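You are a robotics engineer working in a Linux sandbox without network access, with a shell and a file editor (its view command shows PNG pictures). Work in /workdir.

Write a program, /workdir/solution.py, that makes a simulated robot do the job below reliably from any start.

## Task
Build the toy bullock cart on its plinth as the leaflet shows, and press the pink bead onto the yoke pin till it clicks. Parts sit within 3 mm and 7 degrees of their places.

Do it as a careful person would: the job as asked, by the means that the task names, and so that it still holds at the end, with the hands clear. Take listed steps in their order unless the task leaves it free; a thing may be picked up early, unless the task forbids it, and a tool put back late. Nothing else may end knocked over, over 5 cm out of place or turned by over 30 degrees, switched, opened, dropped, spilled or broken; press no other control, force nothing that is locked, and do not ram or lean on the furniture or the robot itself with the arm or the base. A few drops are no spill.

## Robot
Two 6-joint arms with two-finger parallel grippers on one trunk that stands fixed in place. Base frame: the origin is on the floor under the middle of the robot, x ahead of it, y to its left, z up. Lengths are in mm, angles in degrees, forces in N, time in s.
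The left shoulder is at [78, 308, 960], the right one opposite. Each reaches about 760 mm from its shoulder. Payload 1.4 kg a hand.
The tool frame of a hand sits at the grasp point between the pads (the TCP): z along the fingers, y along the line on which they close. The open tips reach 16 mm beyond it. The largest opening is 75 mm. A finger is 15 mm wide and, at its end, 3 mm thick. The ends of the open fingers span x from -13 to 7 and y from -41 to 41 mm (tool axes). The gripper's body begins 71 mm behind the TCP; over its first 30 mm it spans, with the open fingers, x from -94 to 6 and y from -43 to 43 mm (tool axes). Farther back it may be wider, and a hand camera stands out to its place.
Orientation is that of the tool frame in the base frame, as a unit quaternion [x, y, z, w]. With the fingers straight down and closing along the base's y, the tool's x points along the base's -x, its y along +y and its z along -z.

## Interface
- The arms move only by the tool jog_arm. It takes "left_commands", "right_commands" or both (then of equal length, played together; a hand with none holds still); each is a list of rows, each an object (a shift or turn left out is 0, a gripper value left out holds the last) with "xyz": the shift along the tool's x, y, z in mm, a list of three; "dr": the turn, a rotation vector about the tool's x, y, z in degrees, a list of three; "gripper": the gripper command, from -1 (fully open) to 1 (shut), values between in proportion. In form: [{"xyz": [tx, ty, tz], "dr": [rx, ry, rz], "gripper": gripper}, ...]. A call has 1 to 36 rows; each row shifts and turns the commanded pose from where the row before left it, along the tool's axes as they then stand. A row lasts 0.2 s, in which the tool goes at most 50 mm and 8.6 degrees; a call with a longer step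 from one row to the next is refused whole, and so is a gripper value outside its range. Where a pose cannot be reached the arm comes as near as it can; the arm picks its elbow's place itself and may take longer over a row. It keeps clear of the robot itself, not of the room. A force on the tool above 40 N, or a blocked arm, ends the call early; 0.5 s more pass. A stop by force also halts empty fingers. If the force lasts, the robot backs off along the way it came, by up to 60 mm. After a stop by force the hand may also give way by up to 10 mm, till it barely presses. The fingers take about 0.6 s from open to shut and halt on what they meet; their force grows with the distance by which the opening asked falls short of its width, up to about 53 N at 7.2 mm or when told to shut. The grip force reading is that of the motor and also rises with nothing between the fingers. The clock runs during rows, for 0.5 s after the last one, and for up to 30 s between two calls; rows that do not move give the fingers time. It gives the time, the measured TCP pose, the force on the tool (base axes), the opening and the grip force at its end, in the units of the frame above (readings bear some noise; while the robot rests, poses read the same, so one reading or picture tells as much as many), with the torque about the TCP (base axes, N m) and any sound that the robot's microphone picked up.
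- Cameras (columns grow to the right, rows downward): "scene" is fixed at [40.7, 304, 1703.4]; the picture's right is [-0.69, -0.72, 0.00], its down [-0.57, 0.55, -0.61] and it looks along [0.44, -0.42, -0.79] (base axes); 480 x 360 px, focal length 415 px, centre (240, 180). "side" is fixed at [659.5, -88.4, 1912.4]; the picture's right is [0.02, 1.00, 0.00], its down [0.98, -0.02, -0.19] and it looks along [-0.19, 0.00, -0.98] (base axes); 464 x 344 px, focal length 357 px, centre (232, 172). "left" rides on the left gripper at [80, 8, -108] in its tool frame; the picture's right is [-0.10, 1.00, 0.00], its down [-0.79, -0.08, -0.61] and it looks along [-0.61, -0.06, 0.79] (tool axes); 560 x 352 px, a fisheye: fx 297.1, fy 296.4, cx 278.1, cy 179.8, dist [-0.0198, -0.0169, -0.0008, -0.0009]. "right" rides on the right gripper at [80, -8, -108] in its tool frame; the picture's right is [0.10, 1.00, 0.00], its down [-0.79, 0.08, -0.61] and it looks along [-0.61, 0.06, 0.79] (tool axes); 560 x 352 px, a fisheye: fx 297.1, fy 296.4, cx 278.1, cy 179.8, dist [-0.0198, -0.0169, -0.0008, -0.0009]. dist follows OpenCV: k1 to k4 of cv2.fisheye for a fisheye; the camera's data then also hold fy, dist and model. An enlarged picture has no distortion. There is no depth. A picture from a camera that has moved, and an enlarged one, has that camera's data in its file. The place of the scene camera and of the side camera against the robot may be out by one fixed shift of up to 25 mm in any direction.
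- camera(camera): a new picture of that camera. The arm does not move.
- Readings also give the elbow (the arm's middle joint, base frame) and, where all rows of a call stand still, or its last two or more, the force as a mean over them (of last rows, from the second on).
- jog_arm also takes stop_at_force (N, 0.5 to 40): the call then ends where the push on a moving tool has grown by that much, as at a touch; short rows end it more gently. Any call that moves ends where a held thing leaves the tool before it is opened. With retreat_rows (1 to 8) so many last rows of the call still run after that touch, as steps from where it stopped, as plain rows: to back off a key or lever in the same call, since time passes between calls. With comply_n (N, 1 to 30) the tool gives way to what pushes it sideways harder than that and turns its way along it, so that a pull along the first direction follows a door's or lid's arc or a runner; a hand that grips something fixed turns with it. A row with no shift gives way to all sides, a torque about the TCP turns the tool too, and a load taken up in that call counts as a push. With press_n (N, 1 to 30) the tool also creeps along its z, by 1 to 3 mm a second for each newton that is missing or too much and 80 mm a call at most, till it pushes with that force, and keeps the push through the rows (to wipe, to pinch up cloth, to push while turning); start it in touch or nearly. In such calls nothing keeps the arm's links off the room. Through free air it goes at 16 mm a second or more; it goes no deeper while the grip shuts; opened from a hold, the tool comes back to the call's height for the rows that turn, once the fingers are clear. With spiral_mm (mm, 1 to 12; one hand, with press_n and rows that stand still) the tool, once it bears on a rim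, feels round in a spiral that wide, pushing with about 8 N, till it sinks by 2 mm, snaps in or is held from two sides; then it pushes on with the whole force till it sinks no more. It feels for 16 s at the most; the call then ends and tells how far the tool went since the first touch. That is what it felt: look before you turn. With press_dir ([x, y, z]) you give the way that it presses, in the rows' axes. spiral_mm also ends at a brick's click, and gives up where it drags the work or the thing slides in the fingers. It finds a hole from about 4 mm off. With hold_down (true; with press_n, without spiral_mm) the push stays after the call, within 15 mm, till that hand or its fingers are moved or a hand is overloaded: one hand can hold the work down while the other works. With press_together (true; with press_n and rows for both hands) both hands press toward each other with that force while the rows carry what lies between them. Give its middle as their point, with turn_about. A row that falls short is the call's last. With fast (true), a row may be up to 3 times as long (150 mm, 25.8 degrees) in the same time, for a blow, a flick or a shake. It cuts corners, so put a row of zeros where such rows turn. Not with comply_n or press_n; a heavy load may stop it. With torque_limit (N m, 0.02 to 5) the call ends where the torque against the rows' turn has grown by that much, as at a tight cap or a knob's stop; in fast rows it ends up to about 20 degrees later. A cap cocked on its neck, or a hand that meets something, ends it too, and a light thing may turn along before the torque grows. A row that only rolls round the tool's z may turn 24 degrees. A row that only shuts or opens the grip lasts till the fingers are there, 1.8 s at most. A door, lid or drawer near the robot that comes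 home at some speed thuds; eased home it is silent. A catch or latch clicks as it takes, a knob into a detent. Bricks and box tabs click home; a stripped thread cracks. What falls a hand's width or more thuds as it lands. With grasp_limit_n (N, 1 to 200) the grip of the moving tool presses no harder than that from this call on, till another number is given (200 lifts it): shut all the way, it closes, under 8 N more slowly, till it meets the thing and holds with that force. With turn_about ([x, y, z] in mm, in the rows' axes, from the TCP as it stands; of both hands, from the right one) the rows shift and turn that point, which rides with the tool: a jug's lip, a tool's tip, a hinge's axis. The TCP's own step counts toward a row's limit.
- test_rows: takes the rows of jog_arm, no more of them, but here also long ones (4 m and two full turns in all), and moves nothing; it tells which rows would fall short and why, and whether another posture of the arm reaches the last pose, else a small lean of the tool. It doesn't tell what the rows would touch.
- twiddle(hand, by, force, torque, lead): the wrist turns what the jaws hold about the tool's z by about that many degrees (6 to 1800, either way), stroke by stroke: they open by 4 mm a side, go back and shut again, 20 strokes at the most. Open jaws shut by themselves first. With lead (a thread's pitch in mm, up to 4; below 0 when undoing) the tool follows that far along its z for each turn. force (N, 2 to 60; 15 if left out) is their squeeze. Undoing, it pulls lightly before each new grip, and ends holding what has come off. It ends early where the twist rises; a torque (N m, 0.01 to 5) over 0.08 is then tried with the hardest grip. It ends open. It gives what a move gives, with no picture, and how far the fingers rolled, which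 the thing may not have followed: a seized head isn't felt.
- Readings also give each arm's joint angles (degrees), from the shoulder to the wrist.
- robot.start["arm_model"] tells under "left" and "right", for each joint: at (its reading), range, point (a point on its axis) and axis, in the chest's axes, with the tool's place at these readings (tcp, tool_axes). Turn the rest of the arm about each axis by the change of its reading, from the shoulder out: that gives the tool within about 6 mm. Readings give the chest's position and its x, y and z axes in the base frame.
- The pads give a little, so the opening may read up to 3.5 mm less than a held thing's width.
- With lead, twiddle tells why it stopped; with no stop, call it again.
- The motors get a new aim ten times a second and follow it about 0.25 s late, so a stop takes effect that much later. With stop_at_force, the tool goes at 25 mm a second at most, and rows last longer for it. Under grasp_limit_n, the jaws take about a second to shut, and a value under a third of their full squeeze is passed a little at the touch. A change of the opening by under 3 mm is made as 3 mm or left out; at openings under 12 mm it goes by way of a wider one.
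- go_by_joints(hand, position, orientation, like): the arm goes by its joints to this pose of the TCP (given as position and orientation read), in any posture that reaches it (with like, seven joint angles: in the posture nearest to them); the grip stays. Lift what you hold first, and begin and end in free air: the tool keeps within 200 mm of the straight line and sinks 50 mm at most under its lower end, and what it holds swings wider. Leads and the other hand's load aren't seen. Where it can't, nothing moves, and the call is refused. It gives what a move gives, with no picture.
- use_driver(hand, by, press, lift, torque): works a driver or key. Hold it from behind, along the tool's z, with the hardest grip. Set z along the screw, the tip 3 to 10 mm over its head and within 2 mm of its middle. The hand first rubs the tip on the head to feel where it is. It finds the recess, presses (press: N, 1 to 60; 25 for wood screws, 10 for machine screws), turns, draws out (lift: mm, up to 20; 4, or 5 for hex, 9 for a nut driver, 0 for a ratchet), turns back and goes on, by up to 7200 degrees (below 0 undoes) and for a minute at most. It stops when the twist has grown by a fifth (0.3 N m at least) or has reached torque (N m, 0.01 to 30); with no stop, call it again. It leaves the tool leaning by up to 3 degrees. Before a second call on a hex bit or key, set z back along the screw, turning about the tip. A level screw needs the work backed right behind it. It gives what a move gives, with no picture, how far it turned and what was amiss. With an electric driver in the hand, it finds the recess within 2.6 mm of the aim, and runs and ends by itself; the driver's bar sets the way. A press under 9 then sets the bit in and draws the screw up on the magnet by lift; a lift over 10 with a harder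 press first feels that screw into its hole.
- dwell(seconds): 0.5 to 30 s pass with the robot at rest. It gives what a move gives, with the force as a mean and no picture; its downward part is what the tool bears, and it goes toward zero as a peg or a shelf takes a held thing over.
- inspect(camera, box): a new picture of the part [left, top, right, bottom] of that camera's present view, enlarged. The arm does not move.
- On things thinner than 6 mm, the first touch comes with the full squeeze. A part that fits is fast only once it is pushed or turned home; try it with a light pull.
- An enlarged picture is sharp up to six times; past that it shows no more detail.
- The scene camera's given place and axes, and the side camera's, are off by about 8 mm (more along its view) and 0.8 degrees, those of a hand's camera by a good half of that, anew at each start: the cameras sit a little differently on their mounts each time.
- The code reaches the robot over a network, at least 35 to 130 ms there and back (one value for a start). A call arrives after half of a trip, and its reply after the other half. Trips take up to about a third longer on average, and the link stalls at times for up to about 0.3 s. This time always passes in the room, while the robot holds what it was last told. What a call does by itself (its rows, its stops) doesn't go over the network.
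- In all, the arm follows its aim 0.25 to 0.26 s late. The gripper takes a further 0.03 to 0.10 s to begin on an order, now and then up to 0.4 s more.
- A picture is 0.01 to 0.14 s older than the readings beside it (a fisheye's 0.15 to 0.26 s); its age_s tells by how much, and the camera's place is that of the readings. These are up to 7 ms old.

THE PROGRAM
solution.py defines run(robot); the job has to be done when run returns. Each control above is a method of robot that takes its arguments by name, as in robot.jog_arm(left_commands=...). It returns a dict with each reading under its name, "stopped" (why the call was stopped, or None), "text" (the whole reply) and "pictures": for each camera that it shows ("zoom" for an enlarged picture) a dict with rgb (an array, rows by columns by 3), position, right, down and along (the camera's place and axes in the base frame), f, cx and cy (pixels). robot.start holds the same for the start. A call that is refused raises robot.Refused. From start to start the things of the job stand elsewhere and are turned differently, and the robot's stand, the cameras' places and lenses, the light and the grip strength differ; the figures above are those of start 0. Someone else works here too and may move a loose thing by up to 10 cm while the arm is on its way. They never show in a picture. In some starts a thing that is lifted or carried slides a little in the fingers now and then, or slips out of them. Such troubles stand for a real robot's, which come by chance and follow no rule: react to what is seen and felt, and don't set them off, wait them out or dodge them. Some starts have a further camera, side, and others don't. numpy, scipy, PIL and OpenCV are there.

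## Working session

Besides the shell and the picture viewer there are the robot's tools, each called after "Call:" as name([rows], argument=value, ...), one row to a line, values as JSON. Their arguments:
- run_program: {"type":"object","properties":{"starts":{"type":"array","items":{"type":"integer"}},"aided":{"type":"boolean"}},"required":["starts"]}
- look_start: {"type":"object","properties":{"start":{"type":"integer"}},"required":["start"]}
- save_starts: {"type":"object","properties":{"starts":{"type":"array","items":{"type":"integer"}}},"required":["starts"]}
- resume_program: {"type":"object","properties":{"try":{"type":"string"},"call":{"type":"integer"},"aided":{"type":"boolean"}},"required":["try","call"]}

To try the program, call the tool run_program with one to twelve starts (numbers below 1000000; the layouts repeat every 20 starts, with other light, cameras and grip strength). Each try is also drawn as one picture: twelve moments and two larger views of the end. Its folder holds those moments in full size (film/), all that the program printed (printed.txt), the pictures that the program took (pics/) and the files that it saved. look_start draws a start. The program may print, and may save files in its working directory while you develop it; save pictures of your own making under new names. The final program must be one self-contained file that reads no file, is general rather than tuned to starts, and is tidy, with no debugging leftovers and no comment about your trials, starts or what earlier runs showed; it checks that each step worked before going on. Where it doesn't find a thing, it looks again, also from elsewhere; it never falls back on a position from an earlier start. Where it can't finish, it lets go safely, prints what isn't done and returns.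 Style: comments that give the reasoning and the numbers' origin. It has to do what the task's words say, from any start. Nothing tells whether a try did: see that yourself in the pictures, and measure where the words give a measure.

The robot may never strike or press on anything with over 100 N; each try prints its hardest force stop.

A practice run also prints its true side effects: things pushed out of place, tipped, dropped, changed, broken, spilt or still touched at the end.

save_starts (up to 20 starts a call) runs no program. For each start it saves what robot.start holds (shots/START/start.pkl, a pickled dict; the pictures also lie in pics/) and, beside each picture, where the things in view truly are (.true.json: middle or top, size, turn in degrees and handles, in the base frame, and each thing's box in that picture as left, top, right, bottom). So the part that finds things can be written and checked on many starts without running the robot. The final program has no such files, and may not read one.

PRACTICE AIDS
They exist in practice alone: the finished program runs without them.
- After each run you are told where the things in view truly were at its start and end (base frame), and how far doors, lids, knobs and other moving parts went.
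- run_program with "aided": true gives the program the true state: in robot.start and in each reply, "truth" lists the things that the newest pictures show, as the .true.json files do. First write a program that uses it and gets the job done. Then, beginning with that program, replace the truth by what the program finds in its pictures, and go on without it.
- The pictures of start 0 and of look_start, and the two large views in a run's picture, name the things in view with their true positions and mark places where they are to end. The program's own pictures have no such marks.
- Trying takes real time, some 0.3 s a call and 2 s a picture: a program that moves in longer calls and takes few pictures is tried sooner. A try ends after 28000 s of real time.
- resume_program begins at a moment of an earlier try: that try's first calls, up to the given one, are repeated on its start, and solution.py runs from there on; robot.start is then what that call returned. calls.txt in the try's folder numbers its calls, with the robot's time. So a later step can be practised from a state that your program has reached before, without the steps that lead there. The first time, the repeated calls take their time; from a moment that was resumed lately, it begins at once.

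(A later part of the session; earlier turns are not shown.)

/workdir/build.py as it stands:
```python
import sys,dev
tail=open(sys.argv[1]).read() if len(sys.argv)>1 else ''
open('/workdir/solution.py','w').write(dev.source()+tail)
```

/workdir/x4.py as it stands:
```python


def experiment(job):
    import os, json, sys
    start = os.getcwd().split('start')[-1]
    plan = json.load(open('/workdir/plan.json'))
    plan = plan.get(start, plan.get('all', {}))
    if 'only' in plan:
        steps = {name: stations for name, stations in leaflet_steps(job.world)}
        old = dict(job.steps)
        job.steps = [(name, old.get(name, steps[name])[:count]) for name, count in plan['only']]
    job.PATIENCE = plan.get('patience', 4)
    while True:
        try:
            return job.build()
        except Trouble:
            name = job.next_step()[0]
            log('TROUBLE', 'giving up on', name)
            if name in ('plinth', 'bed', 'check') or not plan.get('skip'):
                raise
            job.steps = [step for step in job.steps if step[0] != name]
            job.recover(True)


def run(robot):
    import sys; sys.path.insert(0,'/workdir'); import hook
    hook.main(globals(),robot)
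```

```bash
cd /workdir && sed -i 's/job.recover(True)/job.free_hands(True)/' x4.py && python build.py x4.py && wc -l solution.py && tail -5 runs/fake_start1/log.txt && cat fake.py | head -120
```

```text
2638 solution.py
  File "solution.py", line 2633, in experiment
    job.recover(True)
    ^^^^^^^^^^^
AttributeError: 'Job' object has no attribute 'recover'
[283 369/209] FAILED AttributeError("'Job' object has no attribute 'recover'")
"""offline stand-in: exact kinematics + constant error, ray-cast pictures, parts stick to the fingers"""
import sys,time; sys.path.insert(0,'/workdir')
import dev,numpy as np,cv2,pickle
NS=dev.load(); globals().update(NS)
class Fake:
    class Refused(Exception): pass
    def __init__(s,start,render=True):
        s.start=dev.pk('/workdir/shots/%d/start'%start); s.W=W=World(); L=dev.pk('/workdir/layouts')[start]; s.t=0; s.render=render; s.n=0
        lo=L['tb'][1]; W.table.shape=Shape([box('table',(lo[0],lo[0]+900),(lo[1],lo[1]+1185),(-1,0))],50,100)
        for k,t in enumerate([W.table,W.leaflet,W.left_tray,W.right_tray,W.plinth]+W.parts):
            t.parent=None; t.local=L[k][1] if k in L else shift(680,-520,740); W.scenery.append(t)
        s.h={n:Hand(W,s,n) for n in('left','right')}; rng=np.random.default_rng(start)
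        for h in s.h.values():
            h.errors=np.r_[h.LASTING*rng.normal(size=6)*.7*render,np.zeros(6)]; h.stand(h.joints,75); h.cmd=link_poses(h.side,h.joints)[-1]; h.q=h.joints.copy(); h.w=75
        s.fixed={n:camera_pose(p) for n,p in s.start['pictures'].items()}
    def reply(s):
        r=dict(stopped=None,text='',t=s.t)
        for n,h in s.h.items():
            T=link_poses(h.side,h.q)[-1]; q=(h.q/DEG).round(1)
            r.update({n+'_position':T[:3,3],n+'_orientation':Rotation.from_matrix(T[:3,:3]).as_quat(),n+'_grip_width':h.w,n+'_ft_force':np.zeros(3),n+'_joint angles':[-h.side*q[0],q[1],0,q[2],q[3],90+h.side*q[4],-h.side*q[5]]})
        for n,h in s.h.items(): h.take_in(r)
        return r
    def jog_arm(s,**k):
        for n,h in s.h.items():
            h.n=TICK*np.random.normal(size=6)*s.render; hist=[]
            for row in k.get(n+'_commands',[]):
                assert np.linalg.norm(row.get('xyz',0))<=50 and np.linalg.norm(row.get('dr',0))<=8.6
                h.cmd=h.cmd@small_pose(np.r_[np.array(row.get('dr',[0,0,0]))*DEG,row.get('xyz',[0,0,0])]); q=joints_for(h.side,h.cmd); s.t+=.2
                if np.all(np.isfinite(q)): hist.append(q)
                if 'gripper' in row and len(hist): h.q=np.clip(h.q,q-BAND+h.n,q+BAND+h.n)
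                if 'gripper' in row:
                    s.reply(); w=75*(1-row['gripper'])/2
                    if w>h.w and h.held: h.held.hand_over(None); h.held=None
                    if w<h.w and not h.held:
                        for t in s.W.parts+[s.W.plinth]:
                            x,y,z=carry(inverse(h.pose())@t.pose(),t.shape.points).T; b,f,i,_=finger_spans(z); m=(z<16)&(z>-60)&(x>b)&(x<f)&(abs(y)<h.w/2+1)
                            if m.sum()>5 and (y-i)[m].max()-(y+i)[m].min()>w:
                                hi,lo=(y-i)[m].max(),(y+i)[m].min(); w=hi-lo; t.hand_over(h); t.local=shift(0,-(hi+lo)/2,0)@t.local; h.held=t; break
                    h.w=w; s.t+=.5
            if hist:
                H=np.array([getattr(h,'c0',hist[0])]+hist+hist[-1:]*2); h.c0=hist[-1]
                for a,b,c in zip(H,H[1:],H[2:]):
                    q=.2*a+.6*b+.2*c; h.q=h.q+np.where((b-a)*(c-b)<-1e-5,.7,1)*(np.clip(h.q,q-BAND+h.n,q+BAND+h.n)-h.q)
        s.t+=.6; return s.reply()
    def dwell(s,seconds): s.t+=seconds; return s.reply()
    def inspect(s,camera,box):
        p=s.start['pictures'][camera]; b=np.array(box,float).reshape(2,2)-[p['cx'],p['cy']]; s.t+=.1
        if camera in s.h:
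            h=s.h[camera]; given=h.reading@h.camera.mount; true=h.pose()@h.camera.mount; size=np.array([560,560])
            c=np.array([(x,y) for x in b[:,0] for y in b[:,1]]); r=np.linalg.norm(c,axis=1,keepdims=True); c=c/r*np.tan(np.minimum(r/p['f'],1.1))
        else: given=s.fixed[camera]; true=shift(8,-10,5)@given; size=np.array(p['rgb'].shape[1::-1]); c=b/p['f']
        f=(size/np.ptp(c,axis=0)).min(); cc=size/2-f*(c.min(0)+c.max(0))/2; im=np.zeros((size[1],size[0],3),np.uint8)
        if s.render:
            px=np.argwhere(np.ones(size[::-1]//2))[:,::-1]*2+1.; rays=unit(np.c_[(px-cc)/f,np.ones(len(px))])@true[:3,:3].T; D=np.full(len(px),1e5); C=np.full((len(px),3),120.)
            for t in s.W.scenery:
                v=t.middle()-true[:3,3]; d=np.linalg.norm(v); m=np.flatnonzero(rays@v>(np.sqrt(d*d-t.shape.reach**2) if d>t.shape.reach else -1e9))
                if len(m):
                    dist,_,pa,no=Stage([(t.shape,t.pose())],true[:3,3]).cast(rays[m]); k=dist<D[m]; D[m[k]]=dist[k]; C[m[k]]=PAINT_TABLE[pa[k],:3]*(.75+.35*abs(no[k]@unit([.3,.2,1])))[:,None]
            im=cv2.resize(cv2.GaussianBlur(np.clip(C,0,255).reshape(*size[::-1]//2,3),(0,0),.5),tuple(size),interpolation=cv2.INTER_CUBIC).clip(0,255).astype(np.uint8)
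        return dict(pictures=dict(zoom=dict(rgb=im,f=f,cx=cc[0],cy=cc[1],position=given[:3,3],right=given[:3,0],down=given[:3,1],along=given[:3,2])))
if __name__=='__main__':
    import os,shutil; d='/workdir/runs/fake_start%s'%sys.argv[2]; shutil.rmtree(d,ignore_errors=True); os.makedirs(d); os.chdir(d)
    src=dev.source()+open('/workdir/'+sys.argv[1]).read(); open('solution.py','w').write(src); ns={}; exec(compile(src,'solution.py','exec'),ns); ns['run'](Fake(int(sys.argv[2])))
```

```bash
cd /workdir && cat src/e_world.py
```

```text
# ---------------------------------------------------------------- the things of the job

class Kind:
    """A shape with the ways in which it comes to rest, each as its own direction that then points up (it may be put
    down in the first few, the steady ones), its number of equal positions about z, and where it can be pinched."""

    ROUND = 24

    def __init__(self, shape, rests, steady=1, folds=1, pinches=(), yaws=np.arange(0, 360, 15), flips=(0,)):
        self.shape, self.pinches, self.grasps, self.round = shape, pinches, None, folds == self.ROUND
        self.copies = np.vstack([turn(Z, np.arange(folds) * 2 * np.pi / folds) @ turn(X, flip * DEG) for flip in flips])
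        rests = [inverse(along(up)) if abs(unit(up)[2]) < 1 else turn(X, np.arccos(up[2])) for up in rests]
        turns = [turn(Z, DEG * yaws[:1 if self.round and abs(rest[2, 2]) > 0.999 else None]) @ rest for rest in rests]
        self.turns, self.steady_turns = np.vstack(turns), np.vstack([some[::2] for some in turns[:steady]])


def lying(degrees):
    """The upward direction of a turned part that lies with its top end raised by that angle."""
    return np.cos(degrees * DEG), 0, np.sin(degrees * DEG)


def pinches_round(axis, point, across, cost=0.0):
    """Pinches (point, line of closing, cost) all round a turned stretch."""
    return [(point, turn(axis, angle * DEG)[:3, :3] @ across, cost) for angle in range(0, 180, 15)]


def bar_pinches(places, height):
    """A bar is best held by two faces; if the arm can't reach so, two opposite edges will do."""
    return [((x, 0, height / 2), (0, np.cos(angle * DEG), np.sin(angle * DEG)), cost + extra) for x, cost in places
            for angle, extra in ((0, 0), (90, 0), (20, 5), (-20, 5), (32, 5), (-32, 5))]


def make_kinds():
    askew, bar, endless = np.arange(-18, 19, 6), [Z, Y, -Y, -Z], Kind.ROUND

    def turned(shape, rests, steady, *heights):
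        return Kind(shape, rests, steady, endless, [((0, 0, z), Y, cost) for z, cost in heights])

    return {
        'leaflet': Kind(leaflet_shape(), [Z], yaws=askew),
        'left tray': Kind(left_tray_shape(), [Z], yaws=askew),
        'right tray': Kind(right_tray_shape(), [Z], yaws=askew),
        'plinth': Kind(plinth_shape(), [Z], 1, 1, pinches_round(Z, (BED_X + PEG_X, 0, 61), Y), np.arange(0, 360, 10)),
        'bullock': Kind(bullock_shape(), [Z, Y, -Y, (-0.79, 0, 0.62)], 3, 1,
                        [pinch for x in (-12, -3, 8) for pinch in pinches_round(X, (x, 0, BACK), Y)]),
        'bed': Kind(bed_shape(), [(-0.09, 0, 1), Z, -Z], 1, 1, [((x, 0, DECK / 2), Y, 0) for x in (-20, 20)]
                    + [pinch for y in (-46, 46) for pinch in pinches_round(Y, (0, y, AXLE_Z), X, 3)]),
        'wheel': Kind(wheel_shape(), [lying(80), lying(-80), X], 2, endless, [((37, 0, 0), Z, 0)], flips=(0, 180)),
        'linchpin': turned(linchpin_shape(), [lying(0), Z, -Z, lying(22)], 1, (9, 0)),
        'driver': turned(driver_shape(), [lying(0), Z, -Z], 1, (57.5, 0.3), (31, 0), (9, 0.5)),
        'churn': turned(churn_shape(), [lying(-8), Z, -Z, lying(28)], 1, (42.5, 0), (14.5, 0.3)),
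        'red stake': turned(stake_shape('red'), [lying(0), Z], 1, (34, 0), (22, 0.2)),
        'yellow stake': turned(stake_shape('yellow'), [lying(0), Z], 1, (34, 0), (22, 0.2)),
        'rail': Kind(rail_shape(), bar, 3, 2, bar_pinches([(0, 0), (14, 0.5)], 8)),
        'yoke': Kind(yoke_shape(), bar, 3, 2, bar_pinches([(17, 0), (22, 0.5)], 6.7)),
        'bead': turned(bead_shape(), [lying(0), Z, -Z], 2, (9.5, 0)),
    }


class Thing(Node):
    def __init__(self, world, name):
        self.kind = world.kinds[name]
        super().__init__(world, name, self.kind.shape)
        self.homes = []         # (tray, pose on it): where such a part is kept
        self.seats = []         # (base, pose on it): where it belongs
        self.checked = True     # false while its pose is only a guess from afar
        self.support = 0.0      # the share of its edges that showed when it was last found
        self.large = self.shape.reach > 140         # plinth, trays and leaflet, which can only stand flat on the table
        self.good = world.GOOD - 0.08 * (name in ('bullock', 'plinth', 'bed'))      # many of their edges are faint
        self.grips = []         # (hand, grasp): how it has been taken so far

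    def jolt(self, size):
        """Allows for a push: what lies loose slides and turns; what is held or fitted may tilt, too."""
        if self.parent is None:
            level = 0.03 if self.large else 0.4
            self.loosen(size * np.array([level, level, 1]) * 150 / (60 + self.shape.reach), size * np.array([2.5, 2.5, level]))
        else:
            self.loosen(2.5 * size, 1.2 * size)


class World(Belief):
    """All things on the table, and how they are found in pictures."""

    def __init__(self):
        super().__init__()
        self.kinds, self.hands = make_kinds(), []
        self.table = Node(self, 'table')
        self.leaflet, self.left_tray, self.right_tray, self.plinth = (
            Thing(self, name) for name in ('leaflet', 'left tray', 'right tray', 'plinth'))

        left, right, across = self.left_tray, self.right_tray, turn(Z, -90 * DEG)
        self.parts = []
        for name, tray, pose in (
                [('bed', left, shift(BED_AT) @ across)]
                + [('wheel', left, shift(place) @ along(X)) for place in WHEELS_AT]
                + [('red stake' if 0 < k < 5 else 'yellow stake', right, shift(place)) for k, place in enumerate(STAKES_AT)]
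                + [('rail', right, shift(place) @ across) for place in RAILS_AT] + [('yoke', right, shift(YOKE_AT) @ across)]):
            self.parts.append(Thing(self, name))
            self.parts[-1].homes = [(tray, pose)]
            self.parts[-1].put(tray, pose, 1.5, np.array([1.2, 1.2, 0.4]))
        self.bed, self.racked, self.plinth_place = self.parts[0], list(self.parts), np.eye(4)
        for name, tray, holes in (('bullock', None, []), ('bullock', None, []), ('driver', right, RIGHT_HOLES),
                                  ('churn', right, RIGHT_HOLES), ('bead', None, []), ('linchpin', left, LEFT_HOLES),
                                  ('linchpin', left, LEFT_HOLES)):
            self.parts.append(Thing(self, name))
            self.parts[-1].homes = [(tray, shift(*hole, 0)) for hole in holes]

    def named(self, name):
        return [part for part in self.parts if part.name == name]

    def hide(self, thing):
        self.scenery = [other for other in self.scenery if not other.rides_on(thing)]

    def lose(self, thing):
        """A thing that isn't where it was believed to be has no place till it is found again."""
        self.hide(thing)
        thing.hand_over(None)
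        thing.checked = False

    def ground(self, points):
        """The height of what lies under the points: table, tray, plinth or bed."""
        height = np.full(points.shape[:-1], float(TABLE_TOP))
        for slab, half, top in ((self.left_tray, TRAY_HALF, 0), (self.right_tray, TRAY_HALF, 0), (self.plinth, PLINTH_HALF, SLAB),
                                (self.bed, DECK_HALF, DECK)):
            if slab in self.scenery and (slab is not self.bed or slab.parent is not None):
                height[np.all(abs(carry(inverse(slab.pose()), points)[..., :2]) < half, -1)] = slab.pose()[2, 3] + top
        return height

    def settle(self, shape, poses):
        """The poses, raised or lowered till the shape just touches the ground."""
        points = carry(poses, shape.extremes)
        ground = TABLE_TOP if shape.reach > 140 else self.ground(points)
        return shift((ground - points[..., 2]).max(-1)[..., None] * Z) @ poses

    def on_table(self, points, margins):
        """Whether the points lie over the table, at least that far from its near edge and from its sides."""
        low, high = self.table.shape.points.min(0)[:2] + margins, self.table.shape.points.max(0)[:2] - margins
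        points = carry(inverse(self.table.pose()), points)[..., :2]
        return np.all((points > low) & (points < high), -1)

    def see_table(self, pictures):
        """Takes the rectangle round all large blue patches before the robot for the table; its near edge sets the direction."""
        points = []
        for picture in pictures:
            hue = opponent(picture.reduced(2).rgb)[..., 1:]
            blue = cv2.morphologyEx(np.uint8(np.all((hue < (-0.05, -0.07)) & (hue > -0.5), -1)), cv2.MORPH_OPEN, np.ones((5, 5)))
            _, labels, sizes, _ = cv2.connectedComponentsWithStats(blue)
            for label in np.flatnonzero(sizes[1:, 4] > 0.02 * blue.size):
                patch = picture.level_points(2 * np.argwhere(labels == label + 1)[:, ::-1] + 0.5, TABLE_TOP)
                if np.mean(np.all(abs(patch[:, :2] - (600, 0)) < (250, 500), 1)) > 0.1:
                    points.append(patch)
        points = np.vstack(points)
        points = points[(abs(points[:, 0] - 550) < 350) & (abs(points[:, 1]) < 900)]
        poses = shift(0, -50, TABLE_TOP) @ turn(Z, np.arange(-10, 10, 0.5) * DEG)
        points = carry(inverse(poses), points[ConvexHull(points[:, :2]).vertices])
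        best = np.argmax(points[..., 0].min(1))
        (near, right, _), left = points[best].min(0), points[best, :, 1].max()
        self.table.shape = Shape([box('table', (near, near + 900), (right, left), (-1, 0))], 50, 100)
        self.place(self.table, None, poses[best], 0, 0)

    def place(self, thing, parent, local, degrees, mm):
        """Enters a thing as found there, with the parts that are racked on it or fitted to it."""
        thing.put(parent, local, degrees, mm)
        self.hide(thing)
        self.scenery += [thing] + [part for part in self.parts if part is not thing and part.rides_on(thing)]

    def try_out(self, thing, odds, parent, local):
        """Enters a thing at a guessed pose and fits it to the picture. Returns the share of its edges found."""
        picture = odds.picture
        if parent is not None:
            self.place(thing, parent, local, 2, np.array([0.5, 0.5, 0.3]))
        elif thing.large:
            self.place(thing, None, local, np.array([0.1, 0.1, 8]), np.array([40, 40, 0.1]))
        else:
            # Near the edge of a tray it may well lean on that edge.
            uneven = np.ptp(self.ground(thing.shape.reach * SPREAD_OUT + carry(local, thing.shape.middle))) > 0
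            self.place(thing, None, local, np.array([14, 14, 20] if uneven else [4, 4, 20]), np.array([25, 25, 5 if uneven else 1.2]))
        group = [other for other in self.scenery if other.rides_on(thing)]
        pixels = thing.shape.reach * picture.focal / picture.project(thing.middle())[1]
        moved = np.zeros(len(self.spread))
        for size in [size for size in (4, 2) if pixels > 25 * size]:
            moved = self.fit(picture.reduced(size), group, self.spread, moved, [(4, 3, 2.5, 2), (2.5, 2, 1.5)], 150)[0]
        _, self.spread, edges = self.fit(picture, group, self.spread, moved, [(3, 2.5, 2), (2, 1.5, 1.2)], 250)
        return sum(e.support * e.worth.sum() for e in edges) / (sum(e.worth.sum() for e in edges) + 2)

    def find(self, thing, all_odds, allowed, believed=()):
        """Seeks a thing in these pictures, at the allowed points, and enters it if it is there."""
        shape, guesses = thing.shape, []
        for odds in all_odds:
            for seed in odds.seeds(shape, allowed, 2 if thing.large else 5):
                guesses += [(score, odds, None, pose) for score, pose in odds.best_poses(
                    shape, thing.kind.turns, seed, lambda poses: self.settle(shape, poses), 3)]
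            for base, local in [*thing.homes, *thing.seats, *believed]:
                pose = local if base is None else base.pose() @ local
                if (base is None or base in self.scenery) and allowed(carry(pose, shape.middle)):
                    guesses.append((1.2 * odds.score(shape, pose[None], 1)[0], odds, base, local))
        before, best = self.remember(), (0, None)
        for score, odds, parent, local in sorted(guesses, key=lambda guess: -guess[0])[:6]:
            if score > best[0]:
                thing.support = support = self.try_out(thing, odds, parent, local)
                # Of two poses that fit alike, the one in a rack or seat is the likelier.
                merit = odds.score(shape, thing.pose()[None], 0.5)[0] * support ** 3 * (1 if parent is None else 1.3)
                DEBUG.append((thing.name, score, support, merit, thing.middle()))
                if support > self.FAIR and merit > max(best[0], 0.06 * np.median([shape.face(way)[2] for way in (50, 100, 150)])):
                    best = merit, self.remember()
                self.restore(before)
        if best[0] > 0:
            self.restore(best[1])
            for odds in all_odds:
                odds.add([other for other in self.scenery if other.rides_on(thing)])
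        return best[0] > 0


DEBUG = []
```

Call:
run_program(starts=[2,5], aided=true)

```text
start 2: the program ran to its end; ended at 1342 s after 803 calls; force stops 1, the hardest at 40 N; side effects: none; picture: runs/025_start2/film.png
truly, at the start (base frame, mm): cart plinth middle [533.0, 16.0, 777.0], turned -88.0 degrees; brass linchpin middle [386.0, 473.0, 755.0], turned -66.0 degrees; cart side rail middle [502.0, -240.0, 768.0], turned -93.0 degrees; cart wheel middle [445.0, 256.0, 785.0], turned -90.0 degrees; cart wheel middle [445.0, 381.0, 785.0], turned -90.0 degrees; brass linchpin middle [490.0, 464.0, 755.0], turned -10.0 degrees; cart side rail middle [547.0, -242.0, 768.0], turned -93.0 degrees; red cart stake middle [396.0, -242.0, 777.0], turned 87.0 degrees; wooden bullock middle [595.0, -436.0, 798.0], turned -140.0 degrees; yellow cart stake middle [399.0, -192.0, 777.0], turned 87.0 degrees; red cart stake middle [394.0, -292.0, 777.0], turned 87.0 degrees; red cart stake middle [449.0, -195.0, 777.0], turned 87.0 degrees; cart bed middle [560.0, 318.0, 782.0], turned -90.0 degrees; yellow cart stake middle [444.0, -295.0, 777.0], turned 87.0 degrees; red cart stake middle [446.0, -245.0, 777.0], turned 87.0 degrees; toy milk churn middle [449.0, -499.0, 753.0], turned -2.0 degrees
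truly, at the end (base frame, mm): cart plinth middle [377.0, 15.0, 777.0], turned -92.0 degrees; brass linchpin middle [386.0, 473.0, 755.0], turned -66.0 degrees; cart side rail middle [356.0, 87.0, 860.0], turned -92.0 degrees; cart wheel middle [420.0, 86.0, 798.0], turned 88.0 degrees; cart wheel middle [337.0, 89.0, 798.0], turned -92.0 degrees; cart side rail middle [409.0, -504.0, 744.0], turned 147.0 degrees; red cart stake middle [357.0, 132.0, 837.0], turned 44.0 degrees; wooden bullock middle [412.0, -65.0, 792.0], turned -91.0 degrees; yellow cart stake middle [356.0, 88.0, 837.0], turned -107.0 degrees; red cart stake middle [354.0, 44.0, 837.0], turned -65.0 degrees; red cart stake middle [402.0, 130.0, 837.0], turned 57.0 degrees; cart bed middle [377.0, 30.0, 812.0], turned -92.0 degrees; yellow cart stake middle [444.0, -295.0, 777.0], turned 87.0 degrees; red cart stake middle [400.0, 43.0, 837.0], turned 103.0 degrees; toy milk churn middle [379.0, 109.0, 835.0], turned 75.0 degrees; wooden bullock middle [336.0, -63.0, 792.0], turned -92.0 degrees
330 there is no way to take the linchpin to its place
348 there is no way to take the linchpin to its place
348 giving up on linchpin
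495 there is no way to take the yellow stake to its place
497 there is no way to take the yellow stake to its place
497 giving up on yellow stake
747 the right arm was stopped in row 5 (right hand): the force on the tool passed its limit at 40 N (the readings are from after the stop); the commanded pose is now the measured one
754 there is no way to take the rail to its place
754 giving up on rail
799 there is no way to take the bead to its place
801 there is no way to take the bead to its place
801 giving up on bead
DONE fitted 14 calls 803 t 1342

start 5: the program ran to its end; ended at 55 s after 24 calls; force stops 0; side effects: none; picture: runs/025_start5/film.png
truly, at the start (base frame, mm): cart plinth middle [569.0, -23.0, 777.0], turned -173.0 degrees; brass linchpin middle [529.0, 416.0, 755.0], turned -170.0 degrees; cart side rail middle [567.0, -242.0, 768.0], turned -77.0 degrees; cart wheel middle [555.0, 195.0, 785.0], turned -89.0 degrees; cart wheel middle [553.0, 320.0, 785.0], turned -89.0 degrees; brass linchpin middle [445.0, 373.0, 755.0], turned 97.0 degrees; cart side rail middle [610.0, -232.0, 768.0], turned -77.0 degrees; red cart stake middle [466.0, -273.0, 777.0], turned 103.0 degrees; wooden bullock middle [639.0, -353.0, 798.0], turned 37.0 degrees; yellow cart stake middle [455.0, -224.0, 777.0], turned 103.0 degrees; red cart stake middle [477.0, -322.0, 777.0], turned 103.0 degrees; red cart stake middle [504.0, -213.0, 777.0], turned 103.0 degrees; cart bed middle [669.0, 259.0, 782.0], turned -89.0 degrees; yellow cart stake middle [526.0, -311.0, 777.0], turned 103.0 degrees; red cart stake middle [515.0, -262.0, 777.0], turned 103.0 degrees; toy milk churn middle [604.0, -495.0, 768.0], turned -3.0 degrees
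truly, at the end (base frame, mm): cart plinth middle [569.0, -23.0, 777.0], turned -173.0 degrees; brass linchpin middle [529.0, 416.0, 755.0], turned -170.0 degrees; cart side rail middle [567.0, -242.0, 768.0], turned -77.0 degrees; cart wheel middle [555.0, 195.0, 785.0], turned -89.0 degrees; cart wheel middle [553.0, 320.0, 785.0], turned -89.0 degrees; brass linchpin middle [445.0, 373.0, 755.0], turned 97.0 degrees; cart side rail middle [610.0, -232.0, 768.0], turned -77.0 degrees; red cart stake middle [466.0, -273.0, 777.0], turned 103.0 degrees; wooden bullock middle [639.0, -353.0, 798.0], turned 37.0 degrees; yellow cart stake middle [455.0, -224.0, 777.0], turned 103.0 degrees; red cart stake middle [477.0, -322.0, 777.0], turned 103.0 degrees; red cart stake middle [504.0, -213.0, 777.0], turned 103.0 degrees; cart bed middle [669.0, 259.0, 782.0], turned -89.0 degrees; yellow cart stake middle [526.0, -311.0, 777.0], turned 103.0 degrees; red cart stake middle [515.0, -262.0, 777.0], turned 103.0 degrees; toy milk churn middle [604.0, -495.0, 768.0], turned -3.0 degrees
22 there is no way to take the plinth to its place
24 there is no way to take the plinth to its place
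24 giving up on plinth
FAILED Trouble(Trouble('there is no way to take the plinth to its place')) fitted 0 calls 24 t 55
```

```bash
cd /workdir && grep -v "trim\|  look\|  miss\|  find\|width\|grasp err" runs/025_start2/log.txt | cut -c1-260; cat runs/025_start5/log.txt | cut -c1-200
```

```text
[0 0/0] CHECKPOINT 0 0
[100 192/232] plinth to [390.  10. 740.] [  0.   0. -90.] cost 6.109536071133189 
[100 192/239] pick driver right cost 0.7 direct w 21.7 at [ 406. -109.  760.] z [ 0.    0.01 -1.  ] grasp [ 8. -0. 31.] q [ 32.  45.  92.  43.   3. -39.]
[109 213/255] put driver at [ 411. -351.  768.] up [ 0.5  -0.87  0.  ] z [ 0.03  0.   -1.  ]
[115 224/268] pick plinth left cost 0.7 direct w 15.8 at [541.  37. 804.] z [ 0.48  0.15 -0.87] grasp [-20.  -1.  64.] q [-33.  57.  62.  41.  23. -42.]
[126 242/283] put plinth at [390.  10. 740.] up [0. 0. 1.] z [ 0.5   0.13 -0.86]
[132 249/293] CHECKPOINT 132 0
[132 249/297] pick bullock right cost 0.1 direct w 28.2 at [ 522. -363.  807.] z [ 0.15  0.08 -0.99] grasp [-3. -1. 50.] q [ -5.  41.  88.  41.   6. -86.]
[144 272/319] fit bullock at [344. -47. 750.] z [ 0.26  0.12 -0.96] q [ 50.  26. 116.  22.  -8. -35.]
[148 287/339]    views 29 [(24.5, [-0.14, -0.54, -0.83]), (25.0, [0.21, -0.8, -0.56]), (25.0, [0.0, -0.71, -0.71])] took [-0.14 -0.54 -0.83]
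[161 300/361]    stabbed [[-0.38, -0.35, 0.13], [-0.38, -0.27, 0.6]] lag [ 0.   1.6 -0.1 -1.   0.1 -0.1]
[167 304/370] CHECKPOINT 167 1
[167 304/371] pick bullock right cost 0.6 direct w 27.3 at [ 613. -429.  807.] z [ 0.39  0.01 -0.92] grasp [ 9. -1. 50.] q [-11.  57.  60.  41.   5. -47.]
[174 317/384] fit bullock at [420. -47. 750.] z [ 0.25  0.33 -0.91] q [ 37.  27. 114.  12.   5. -49.]
[178 330/401]    views 34 [(7.6, [0.24, -0.89, -0.39]), (7.6, [0.22, -0.8, -0.56]), (8.0, [0.59, -0.59, -0.56])] took [ 0.24 -0.89 -0.39]
[188 338/418]    stabbed [[-0.74, -0.94, 0.25], [-0.74, -0.9, -0.32]] lag [ 0.   1.5 -0.2 -0.9 -0.1  0. ]
[194 342/427] CHECKPOINT 194 2
[194 342/428] pick bed left cost 1.0 direct w 60.0 at [571. 394. 787.] z [-0.    0.09 -1.  ] grasp [-19.  -0.  12.] q [ 3. 60. 63. 55.  8. 97.]
[203 359/442] fit bed at [381.  86. 806.] z [-0.01  0.11 -0.99] q [-41.  40.  88.  59.   8.  52.]
[207 374/464]    views 29 [(7.9, [0.0, 0.92, -0.39]), (8.2, [0.24, 0.89, -0.39]), (8.4, [0.46, 0.8, -0.39])] took [ 0.    0.92 -0.39]
[217 384/486]    views 27 [(10.3, [0.46, 0.79, -0.41]), (10.5, [0.58, 0.58, -0.58]), (10.7, [0.41, 0.71, -0.57])] took [ 0.46  0.79 -0.41]
[222 390/495]    stabbed [[0.59, 0.77, 2.43], [0.59, 1.19, 2.16]] lag [ 0.   1.6  0.1 -1.2 -0.2 -0.1]
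[225 397/510]    wiggled [[-0.73, -1.59, 0.4], [-0.73, -1.28, -0.47]]
[231 401/520] CHECKPOINT 231 3
[231 401/525] pick wheel left cost 0.0 direct w 7.9 at [455. 390. 824.] z [-0.    0.04 -1.  ] grasp [-39.   9.  -0.] q [  4.  31. 102.  45.   4.  98.]
[238 416/536] fit wheel at [341.  86. 798.] z [ 0.    0.04 -1.  ] q [-50.  27. 106.  52.   5.  44.]
[242 432/561]    views 25 [(7.2, [-0.0, 0.92, -0.39]), (7.4, [0.24, 0.89, -0.39]), (7.4, [-0.24, 0.89, -0.39])] took [-0.    0.92 -0.39]
[273 463/639]    stabbed [[0.9, -1.26, 30.87]] lag [ 0.3  1.2 -1.1  0.9  0.1  0.4]
[276 467/650]    slid [[1.35, -1.11, 23.32]] lag [ 0.8  1.4 -1.4 -2.3  4.8  0.8]
[279 472/668]    wiggled [[-0.38, -1.26, 18.63]]
[282 479/687]    wiggled [[-4.11, 0.74, -2.05]]
[288 483/701] CHECKPOINT 288 4
[288 483/703] pick wheel left cost 0.1 direct w 7.9 at [455. 256. 825.] z [ 0.    0.09 -1.  ] grasp [-40.  -0.  -0.] q [ -4.  31.  99.  49.   7. -91.]
[296 500/724] fit wheel at [430.  85. 799.] z [ 0.01 -0.12 -0.99] q [-32.  48.  68.  61.  -4.  64.]
[299 510/745]    views 27 [(6.2, [0.23, 0.88, -0.41]), (6.6, [0.21, 0.79, -0.58]), (7.0, [0.46, 0.79, -0.41])] took [ 0.23  0.88 -0.41]
[313 525/781]    stabbed [[-0.23, 0.87, 33.07]] lag [-0.5 -1.1  0.6  0.1  0.  -0.7]
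[316 529/792]    slid [[0.9, 0.46, 1.1]] lag [-0.4 -1.2  0.9 -0.5  0.3  0.8]
[322 533/807] CHECKPOINT 322 5
[322 533/809] pick linchpin right cost 10.4 direct w 11.8 at [ 389. -599.  759.] z [-0.16 -0.26 -0.95] grasp [11. -3. 11.] q [-34.  60.  68.  56. -18. -27.]
[330 549/842] TROUBLE there is no way to take the linchpin to its place
[330 549/842] CHECKPOINT 330 5
[348 591/913] TROUBLE there is no way to take the linchpin to its place
[348 591/913] TROUBLE giving up on linchpin
[348 591/913] CHECKPOINT 348 5
[348 591/925] pick driver right cost 37.1 via w 21.7 at [ 427. -375.  779.] z [-0.  0. -1.] grasp [12. -0. 31.] q [-20.  40. 101.  39.   2.  46.]
[356 620/957] put driver at [574. -99. 752.] up [-0.5   0.87  0.  ] z [ 0.24  0.13 -0.96]
[362 632/993] pick driver left cost 5.4 direct w 21.7 at [554. -66. 761.] z [ 0.3  -0.5  -0.81] grasp [ 9.  2. 38.] q [-35.  72.  44.  32. -13.  24.]
[375 669/1032] fit driver at [389.  65. 816.] z [-0.05 -0.79 -0.61] q [ -13.   30.  118.   23.  -50. -101.]
[378 681/1055]    views 55 [(7.1, [0.21, 0.8, -0.56]), (7.2, [0.0, 0.83, -0.56]), (7.2, [0.41, 0.72, -0.56])] took [ 0.21  0.8  -0.56]
[384 688/1071]    stabbed [[0.96, -0.58, -1.53]] lag [ 0.   1.3 -1.  -0.4  0.2 -0.5]
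[390 693/1085] CHECKPOINT 390 6
[390 693/1088] pick churn right cost 4.5 direct w 27.0 at [ 460. -500.  762.] z [ 0.27  0.49 -0.83] grasp [10.  3. 19.] q [-43.  65.  65.  61.  32.  50.]
[402 715/1109] fit churn at [390. 109. 816.] z [ 0.86  0.27 -0.44] q [ 63.  33. 115. -22. -43.  33.]
[406 730/1136]    views 37 [(7.1, [0.22, -0.8, -0.56]), (7.4, [0.18, -0.68, -0.71]), (7.6, [0.24, -0.89, -0.39])] took [ 0.22 -0.8  -0.56]
[434 762/1204]    stabbed [[-0.77, -0.57, 1.24]] lag [-0.1  1.6 -1.2 -0.7  0.  -0. ]
[437 769/1225]    wiggled [[-0.39, -0.44, -0.23]]
[443 773/1242] CHECKPOINT 443 7
[443 773/1245] pick yellow stake right cost 0.4 direct w 11.2 at [ 413. -192.  798.] z [-0.1   0.   -0.99] grasp [ 1. -0. 42.] q [13. 43. 88. 56.  8. 17.]
[451 791/1265] fit yellow stake at [367.  87. 814.] z [ 0.12 -0.07 -0.99] q [ 60.  51.  59.  70.  -6. -97.]
[455 805/1287]    views 20 [(7.0, [0.42, -0.72, -0.56]), (7.1, [0.46, -0.8, -0.39]), (7.3, [0.59, -0.59, -0.56])] took [ 0.42 -0.72 -0.56]
[463 814/1308]    stabbed [[-0.19, 0.41, 5.42]] lag [ 0.   2.1  0.8 -1.2  0.1 -0.1]
[469 823/1335]    views 20 [(8.2, [-0.2, -0.82, -0.54]), (9.3, [0.01, -0.93, -0.37]), (9.5, [0.01, -0.84, -0.54])] took [-0.2  -0.82 -0.54]
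[483 838/1370]    stabbed [[-0.42, -0.6, 2.35]] lag [-0.   2.1  0.1 -0.6 -0.  -0. ]
[486 841/1380]    slid [[-0.25, -0.74, 3.87]] lag [ 0.3  2.  -0.7  0.3 -1.1 -0.9]
[489 848/1405]    wiggled [[1.86, -0.52, -1.28]]
[495 853/1421] CHECKPOINT 495 8
[495 853/1426] TROUBLE there is no way to take the yellow stake to its place
[495 853/1426] CHECKPOINT 495 8
[497 864/1447] TROUBLE there is no way to take the yellow stake to its place
[497 864/1447] TROUBLE giving up on yellow stake
[497 864/1447] CHECKPOINT 497 8
[497 864/1455] pick red stake right cost 0.2 direct w 11.2 at [ 407. -292.  793.] z [-0.07  0.08 -0.99] grasp [ 0. -0. 37.] q [ -7.  35. 105.  44.   5.  46.]
[504 890/1492] fit red stake at [367.  43. 816.] z [ 0.11 -0.03 -0.99] q [  57.   39.   81.   57.   -5. -101.]
[507 902/1521]    views 22 [(7.4, [0.44, -0.71, -0.54]), (7.4, [0.02, -0.71, -0.7]), (7.5, [-0.17, -0.69, -0.71])] took [ 0.44 -0.71 -0.54]
[519 916/1554]    stabbed [[-1.06, 0.56, 5.09]] lag [ 0.   2.   0.9 -1.3  0.  -0.1]
[525 925/1583]    views 23 [(8.3, [-0.23, -0.9, -0.37]), (8.4, [-0.2, -0.81, -0.55]), (9.4, [0.01, -0.84, -0.55])] took [-0.23 -0.9  -0.37]
[529 930/1596]    stabbed [[-0.7, -0.55, -0.27]] lag [-0.1  1.6  0.4 -0.7 -0.  -0.1]
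[535 934/1612] CHECKPOINT 535 9
[535 934/1617] pick red stake right cost 0.7 direct w 11.2 at [ 409. -242.  792.] z [-0.05  0.27 -0.96] grasp [ 0. -1. 37.] q [  8.  26. 116.  37.  19. -89.]
[545 953/1645] fit red stake at [368. 131. 815.] z [ 0.16  0.25 -0.95] q [55. 54. 53. 55. -0.  5.]
[549 967/1676]    views 21 [(6.4, [0.22, -0.8, -0.56]), (6.5, [0.18, -0.68, -0.71]), (6.7, [0.46, -0.8, -0.39])] took [ 0.22 -0.8  -0.56]
[574 994/1734]       nudge blocked [ 0.   0.   2.2 -0.3  0.1 -0. ]
[579 1000/1747]    views 19 [(8.4, [0.6, -0.58, -0.55]), (8.5, [0.73, -0.41, -0.54]), (8.8, [0.81, -0.21, -0.54])] took [ 0.6  -0.58 -0.55]
[588 1010/1767]    stabbed [[-3.39, 0.44, 7.77]] lag [-0.1  2.   1.5 -1.3 -0.1 -0.1]
[592 1020/1788]    views 22 [(10.2, [0.84, -0.01, -0.54]), (10.6, [0.01, -0.93, -0.37]), (10.9, [0.01, -0.84, -0.54])] took [ 0.84 -0.01 -0.54]
[619 1049/1839]    stabbed [[-0.25, -1.74, -0.76]] lag [-0.   1.9 -0.2 -0.4 -0.1 -0. ]
[625 1053/1853] CHECKPOINT 625 10
[625 1053/1857] pick red stake right cost 1.5 direct w 11.2 at [ 459. -245.  793.] z [-0.1   0.48 -0.87] grasp [ 0. -1. 37.] q [  2.  38.  97.  50.  32. -97.]
[634 1072/1878] put red stake at [ 440. -480.  749.] up [0.01 0.   1.  ] z [ 0.36  0.33 -0.87]
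[640 1081/1895] pick red stake right cost 0.9 direct w 11.7 at [ 440. -478.  774.] z [ 0.04  0.08 -1.  ] grasp [ 0. -0. 25.] q [-35.  42.  96.  42.   5.  93.]
[647 1096/1910] fit red stake at [410.  42. 815.] z [-0.08  0.08 -0.99] q [37. 49. 66. 64.  7. 88.]
[650 1103/1922]    views 33 [(8.7, [0.82, -0.0, -0.57]), (9.4, [0.79, -0.22, -0.57]), (9.4, [0.7, -0.01, -0.72])] took [ 0.82 -0.   -0.57]
[659 1112/1945]    stabbed [[-1.41, 0.03, -0.67]] lag [-0.   1.6  0.6 -0.7 -0.1 -0. ]
[665 1117/1959] CHECKPOINT 665 11
[665 1117/1962] pick red stake right cost 1.4 direct w 11.2 at [ 461. -195.  792.] z [-0.1   0.47 -0.88] grasp [ 0. -1. 37.] q [  9.  40.  95.  46.  31. -88.]
[673 1135/1982] fit red stake at [411. 130. 815.] z [ 0.15  0.5  -0.85] q [ 50.  46.  70.  34.  11. -15.]
[677 1147/2001]    views 35 [(7.6, [0.18, -0.68, -0.71]), (7.6, [0.72, -0.41, -0.56]), (7.7, [0.41, -0.72, -0.56])] took [ 0.18 -0.68 -0.71]
[690 1160/2027]    stabbed [[-0.86, -1.39, 1.12]] lag [-0.1  1.7  0.7 -0.9 -0.1 -0.1]
[693 1169/2048]    wiggled [[0.59, -0.08, -0.41]]
[699 1173/2063] CHECKPOINT 699 12
[699 1173/2065] pick rail right cost 2.8 direct w 12.0 at [ 514. -228.  779.] z [ 0.07  0.31 -0.95] grasp [-10.   0.  15.] q [  8.  46.  83.  45.  19. -74.]
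[711 1193/2083] fit rail at [367.  87. 855.] z [ 0.02  0.34 -0.94] q [ 53.  44.  66.  52.  10. -31.]
[715 1204/2096]    views 24 [(8.0, [0.22, -0.8, -0.56]), (8.1, [0.59, -0.59, -0.56]), (8.3, [0.72, -0.41, -0.56])] took [ 0.22 -0.8  -0.56]
[731 1222/2122]    stabbed [[0.88, -1.14, 0.07], [0.88, -1.1, 0.32]] lag [ 0.   1.6 -0.  -0.3 -0.   0. ]
[737 1227/2135] CHECKPOINT 737 13
[737 1227/2136] pick rail right cost 6.2 direct w 12.0 at [ 559. -245.  779.] z [ 0.05  0.31 -0.95] grasp [ 4. -0. 15.] q [  5.  56.  66.  53.  19. -75.]
[743 1239/2147] put rail at [ 425. -510.  746.] up [0.   0.01 1.  ] z [ 0.29  0.14 -0.95]
[747 1247/2155] TROUBLE the right arm was stopped in row 5 (right hand): the force on the tool passed its limit at 40 N (the readings are from after the stop); the commanded pose is now the measured one
[748 1248/2156] CHECKPOINT 748 13
[748 1248/2159] put rail at [ 425. -510.  747.] up [ 0.   -0.04  1.  ] z [ 0.25 -0.17 -0.95]
[754 1258/2174] TROUBLE there is no way to take the rail to its place
[754 1258/2174] TROUBLE giving up on rail
[754 1258/2174] CHECKPOINT 754 13
[754 1258/2176] pick yoke right cost 11.2 direct w 11.4 at [ 605. -227.  778.] z [ 0.04  0.5  -0.87] grasp [-16.   0.  13.] q [  2.  67.  47.  58.  31. -78.]
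[766 1282/2193] fit yoke at [386. -79. 815.] z [ 0.53 -0.02 -0.85] q [ 39.  19. 115.  23. -21.  41.]
[769 1290/2201]    views 34 [(7.1, [-0.17, -0.69, -0.7]), (7.4, [0.24, -0.8, -0.55]), (7.5, [-0.34, -0.62, -0.71])] took [-0.17 -0.69 -0.7 ]
[790 1315/2229]    stabbed [[0.47, 0.83, 6.26], [0.47, 0.66, 6.32]] lag [ 0.1  1.2  0.8 -0.9  0.1 -0. ]
[793 1319/2238]    slid [[-0.42, -0.32, 0.54], [-0.42, -0.34, 0.52]] lag [-0.4  0.3  1.3 -1.8  1.2  0.1]
[799 1324/2251] CHECKPOINT 799 14
[799 1324/2256] TROUBLE there is no way to take the bead to its place
[799 1324/2256] CHECKPOINT 799 14
[801 1333/2267] TROUBLE there is no way to take the bead to its place
[801 1333/2267] TROUBLE giving up on bead
[801 1333/2267] CHECKPOINT 801 14
[803 1342/2275] DONE
[0 0/0] CHECKPOINT 0 0
[3 6/5]     look scene j0 
[4 6/5]     look scene j0 
[5 6/5]     look scene j0 
[6 6/7]     find left tray True (array([606., 270., 758.]), array([ 0., -0.,  1.])) ['129634 0.80 58860', '130073 0.80 58435']
[6 6/8]     find right tray True (array([ 580., -288.,  752.]), array([-0., -0.,  1.])) ['147618 0.76 65310', '147382 0.76 65178']
[6 6/9]     find plinth True (array([571.,  -6., 777.]), array([ 0., -0.,  1.])) ['82538 0.80 40241', '82519 0.80 40154']
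[6 6/9]     find leaflet True (array([917., -14., 875.]), array([ 0., -0.,  1.])) ['236721 0.84 121784', '241452 0.84 121749']
[6 6/12]     find bullock True (array([ 505., -401.,  799.]), array([-0.01, -0.01,  1.  ])) ['6934 0.75 2697', '4836 0.80 2491']
[6 6/14]     find bullock True (array([ 640., -338.,  799.]), array([ 0., -0.,  1.])) ['4967 0.81 2517', '4767 0.79 2420']
[6 6/15]     find driver True (array([ 519., -460.,  751.]), array([ 0.99, -0.04,  0.1 ])) ['3504 0.76 1595', '3504 0.76 1552']
[6 6/15]     find churn True (array([ 606., -479.,  768.]), array([0.  , 0.02, 1.  ])) ['1761 0.79 864', '1530 0.74 623']
[6 6/15]     find bead True (array([510., 239., 764.]), array([-0.6 , -0.79,  0.08])) ['679 0.77 299', '644 0.74 224']
[6 6/17]     find linchpin True (array([452., 390., 755.]), array([-0.03, -0.  ,  1.  ])) ['588 0.82 307', '581 0.80 284']
[6 6/18]     find linchpin True (array([536., 432., 755.]), array([ 0.01, -0.02,  1.  ])) ['543 0.81 289', '558 0.80 236']
[8 22/28]     look right j0 
[8 22/29]     find bullock True (array([ 510., -405.,  800.]), array([-0.,  0.,  1.])) ['3649 0.74 1591', '3658 0.73 1569']
[10 27/33]     look right j0 
[10 27/34]     find bullock True (array([ 643., -344.,  799.]), array([-0.01,  0.02,  1.  ])) ['2553 0.77 1069', '2351 0.77 1061']
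[12 31/37]     look right j0 
[12 31/38]     find driver True (array([ 521., -464.,  753.]), array([ 1.  , -0.01,  0.02])) ['3673 0.79 1827', '3647 0.79 1824']
[14 34/41]     look right j0 
[14 34/42]     find churn True (array([ 608., -484.,  768.]), array([-0.  ,  0.01,  1.  ])) ['1730 0.85 1008', '1670 0.85 927']
[16 39/48]     look left j0 
[16 39/48]     find bead True (array([506., 241., 764.]), array([0.69, 0.73, 0.01])) ['610 0.78 281', '639 0.78 278']
[18 43/52]     look left j0 
[18 43/52]     find linchpin True (array([446., 388., 755.]), array([-0.13,  0.02,  0.99])) ['400 0.73 113', '369 0.71 109']
[20 46/56]     look left j0 
[20 46/56]     find linchpin True (array([530., 432., 754.]), array([-0.03, -0.05,  1.  ])) ['389 0.80 181', '386 0.80 155']
[22 52/61]     look left j0 plint 0.84
[22 52/61] plinth to [540. -20. 740.] [0. 0. 0.] cost 19.664194708894815 
[22 52/62] TROUBLE there is no way to take the plinth to its place
[22 52/62] CHECKPOINT 22 0
[24 55/66]     look left j0 plint 0.80
[24 55/66] plinth to [540. -20. 740.] [0. 0. 0.] cost 19.669206773318077 
[24 55/66] TROUBLE there is no way to take the plinth to its place
[24 55/66] TROUBLE giving up on plinth
Traceback (most recent call last):
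  File "solution.py", line 2593, in build
    passed = step()
  File "solution.py", line 2513, in place_plinth
    self.bring(world.plinth, [Station(None, place)])
    ~~~~~~~~~~^^^^^^^^^^^^^^^^^^^^^^^^^^^^^^^^^^^^^^
  File "solution.py", line 2414, in bring
    hand, route = self.grasp(part, begun or goals)
                  ~~~~~~~~~~^^^^^^^^^^^^^^^^^^^^^^
  File "solution.py", line 2351, in grasp
    hand, route, width, grasp = self.reach_for(part, goals)
                                ~~~~~~~~~~~~~~^^^^^^^^^^^^^
  File "solution.py", line 2333, in reach_for
    raise Trouble(f'there is no way to take the {part.name} to its place')
<run_path>.Trouble: there is no way to take the plinth to its place

During handling of the above exception, another exception occurred:

Traceback (most recent call last):
  File "/workdir/hook.py", line 92, in main
    try: ns.get('experiment',ns['Job'].build)(job); end='DONE'
         ~~~~~~~~~~~~~~~~~~~~~~~~~~~~~~~~~~~~^^^^^
  File "solution.py", line 2626, in experiment
    return job.build()
           ~~~~~~~~~^^
  File "solution.py", line 2603, in build
    raise Trouble(trouble)
<run_path>.Trouble: there is no way to take the plinth to its place
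[24 55/66] FAILED Trouble(Trouble('there is no way to take the plinth to its place'))
```

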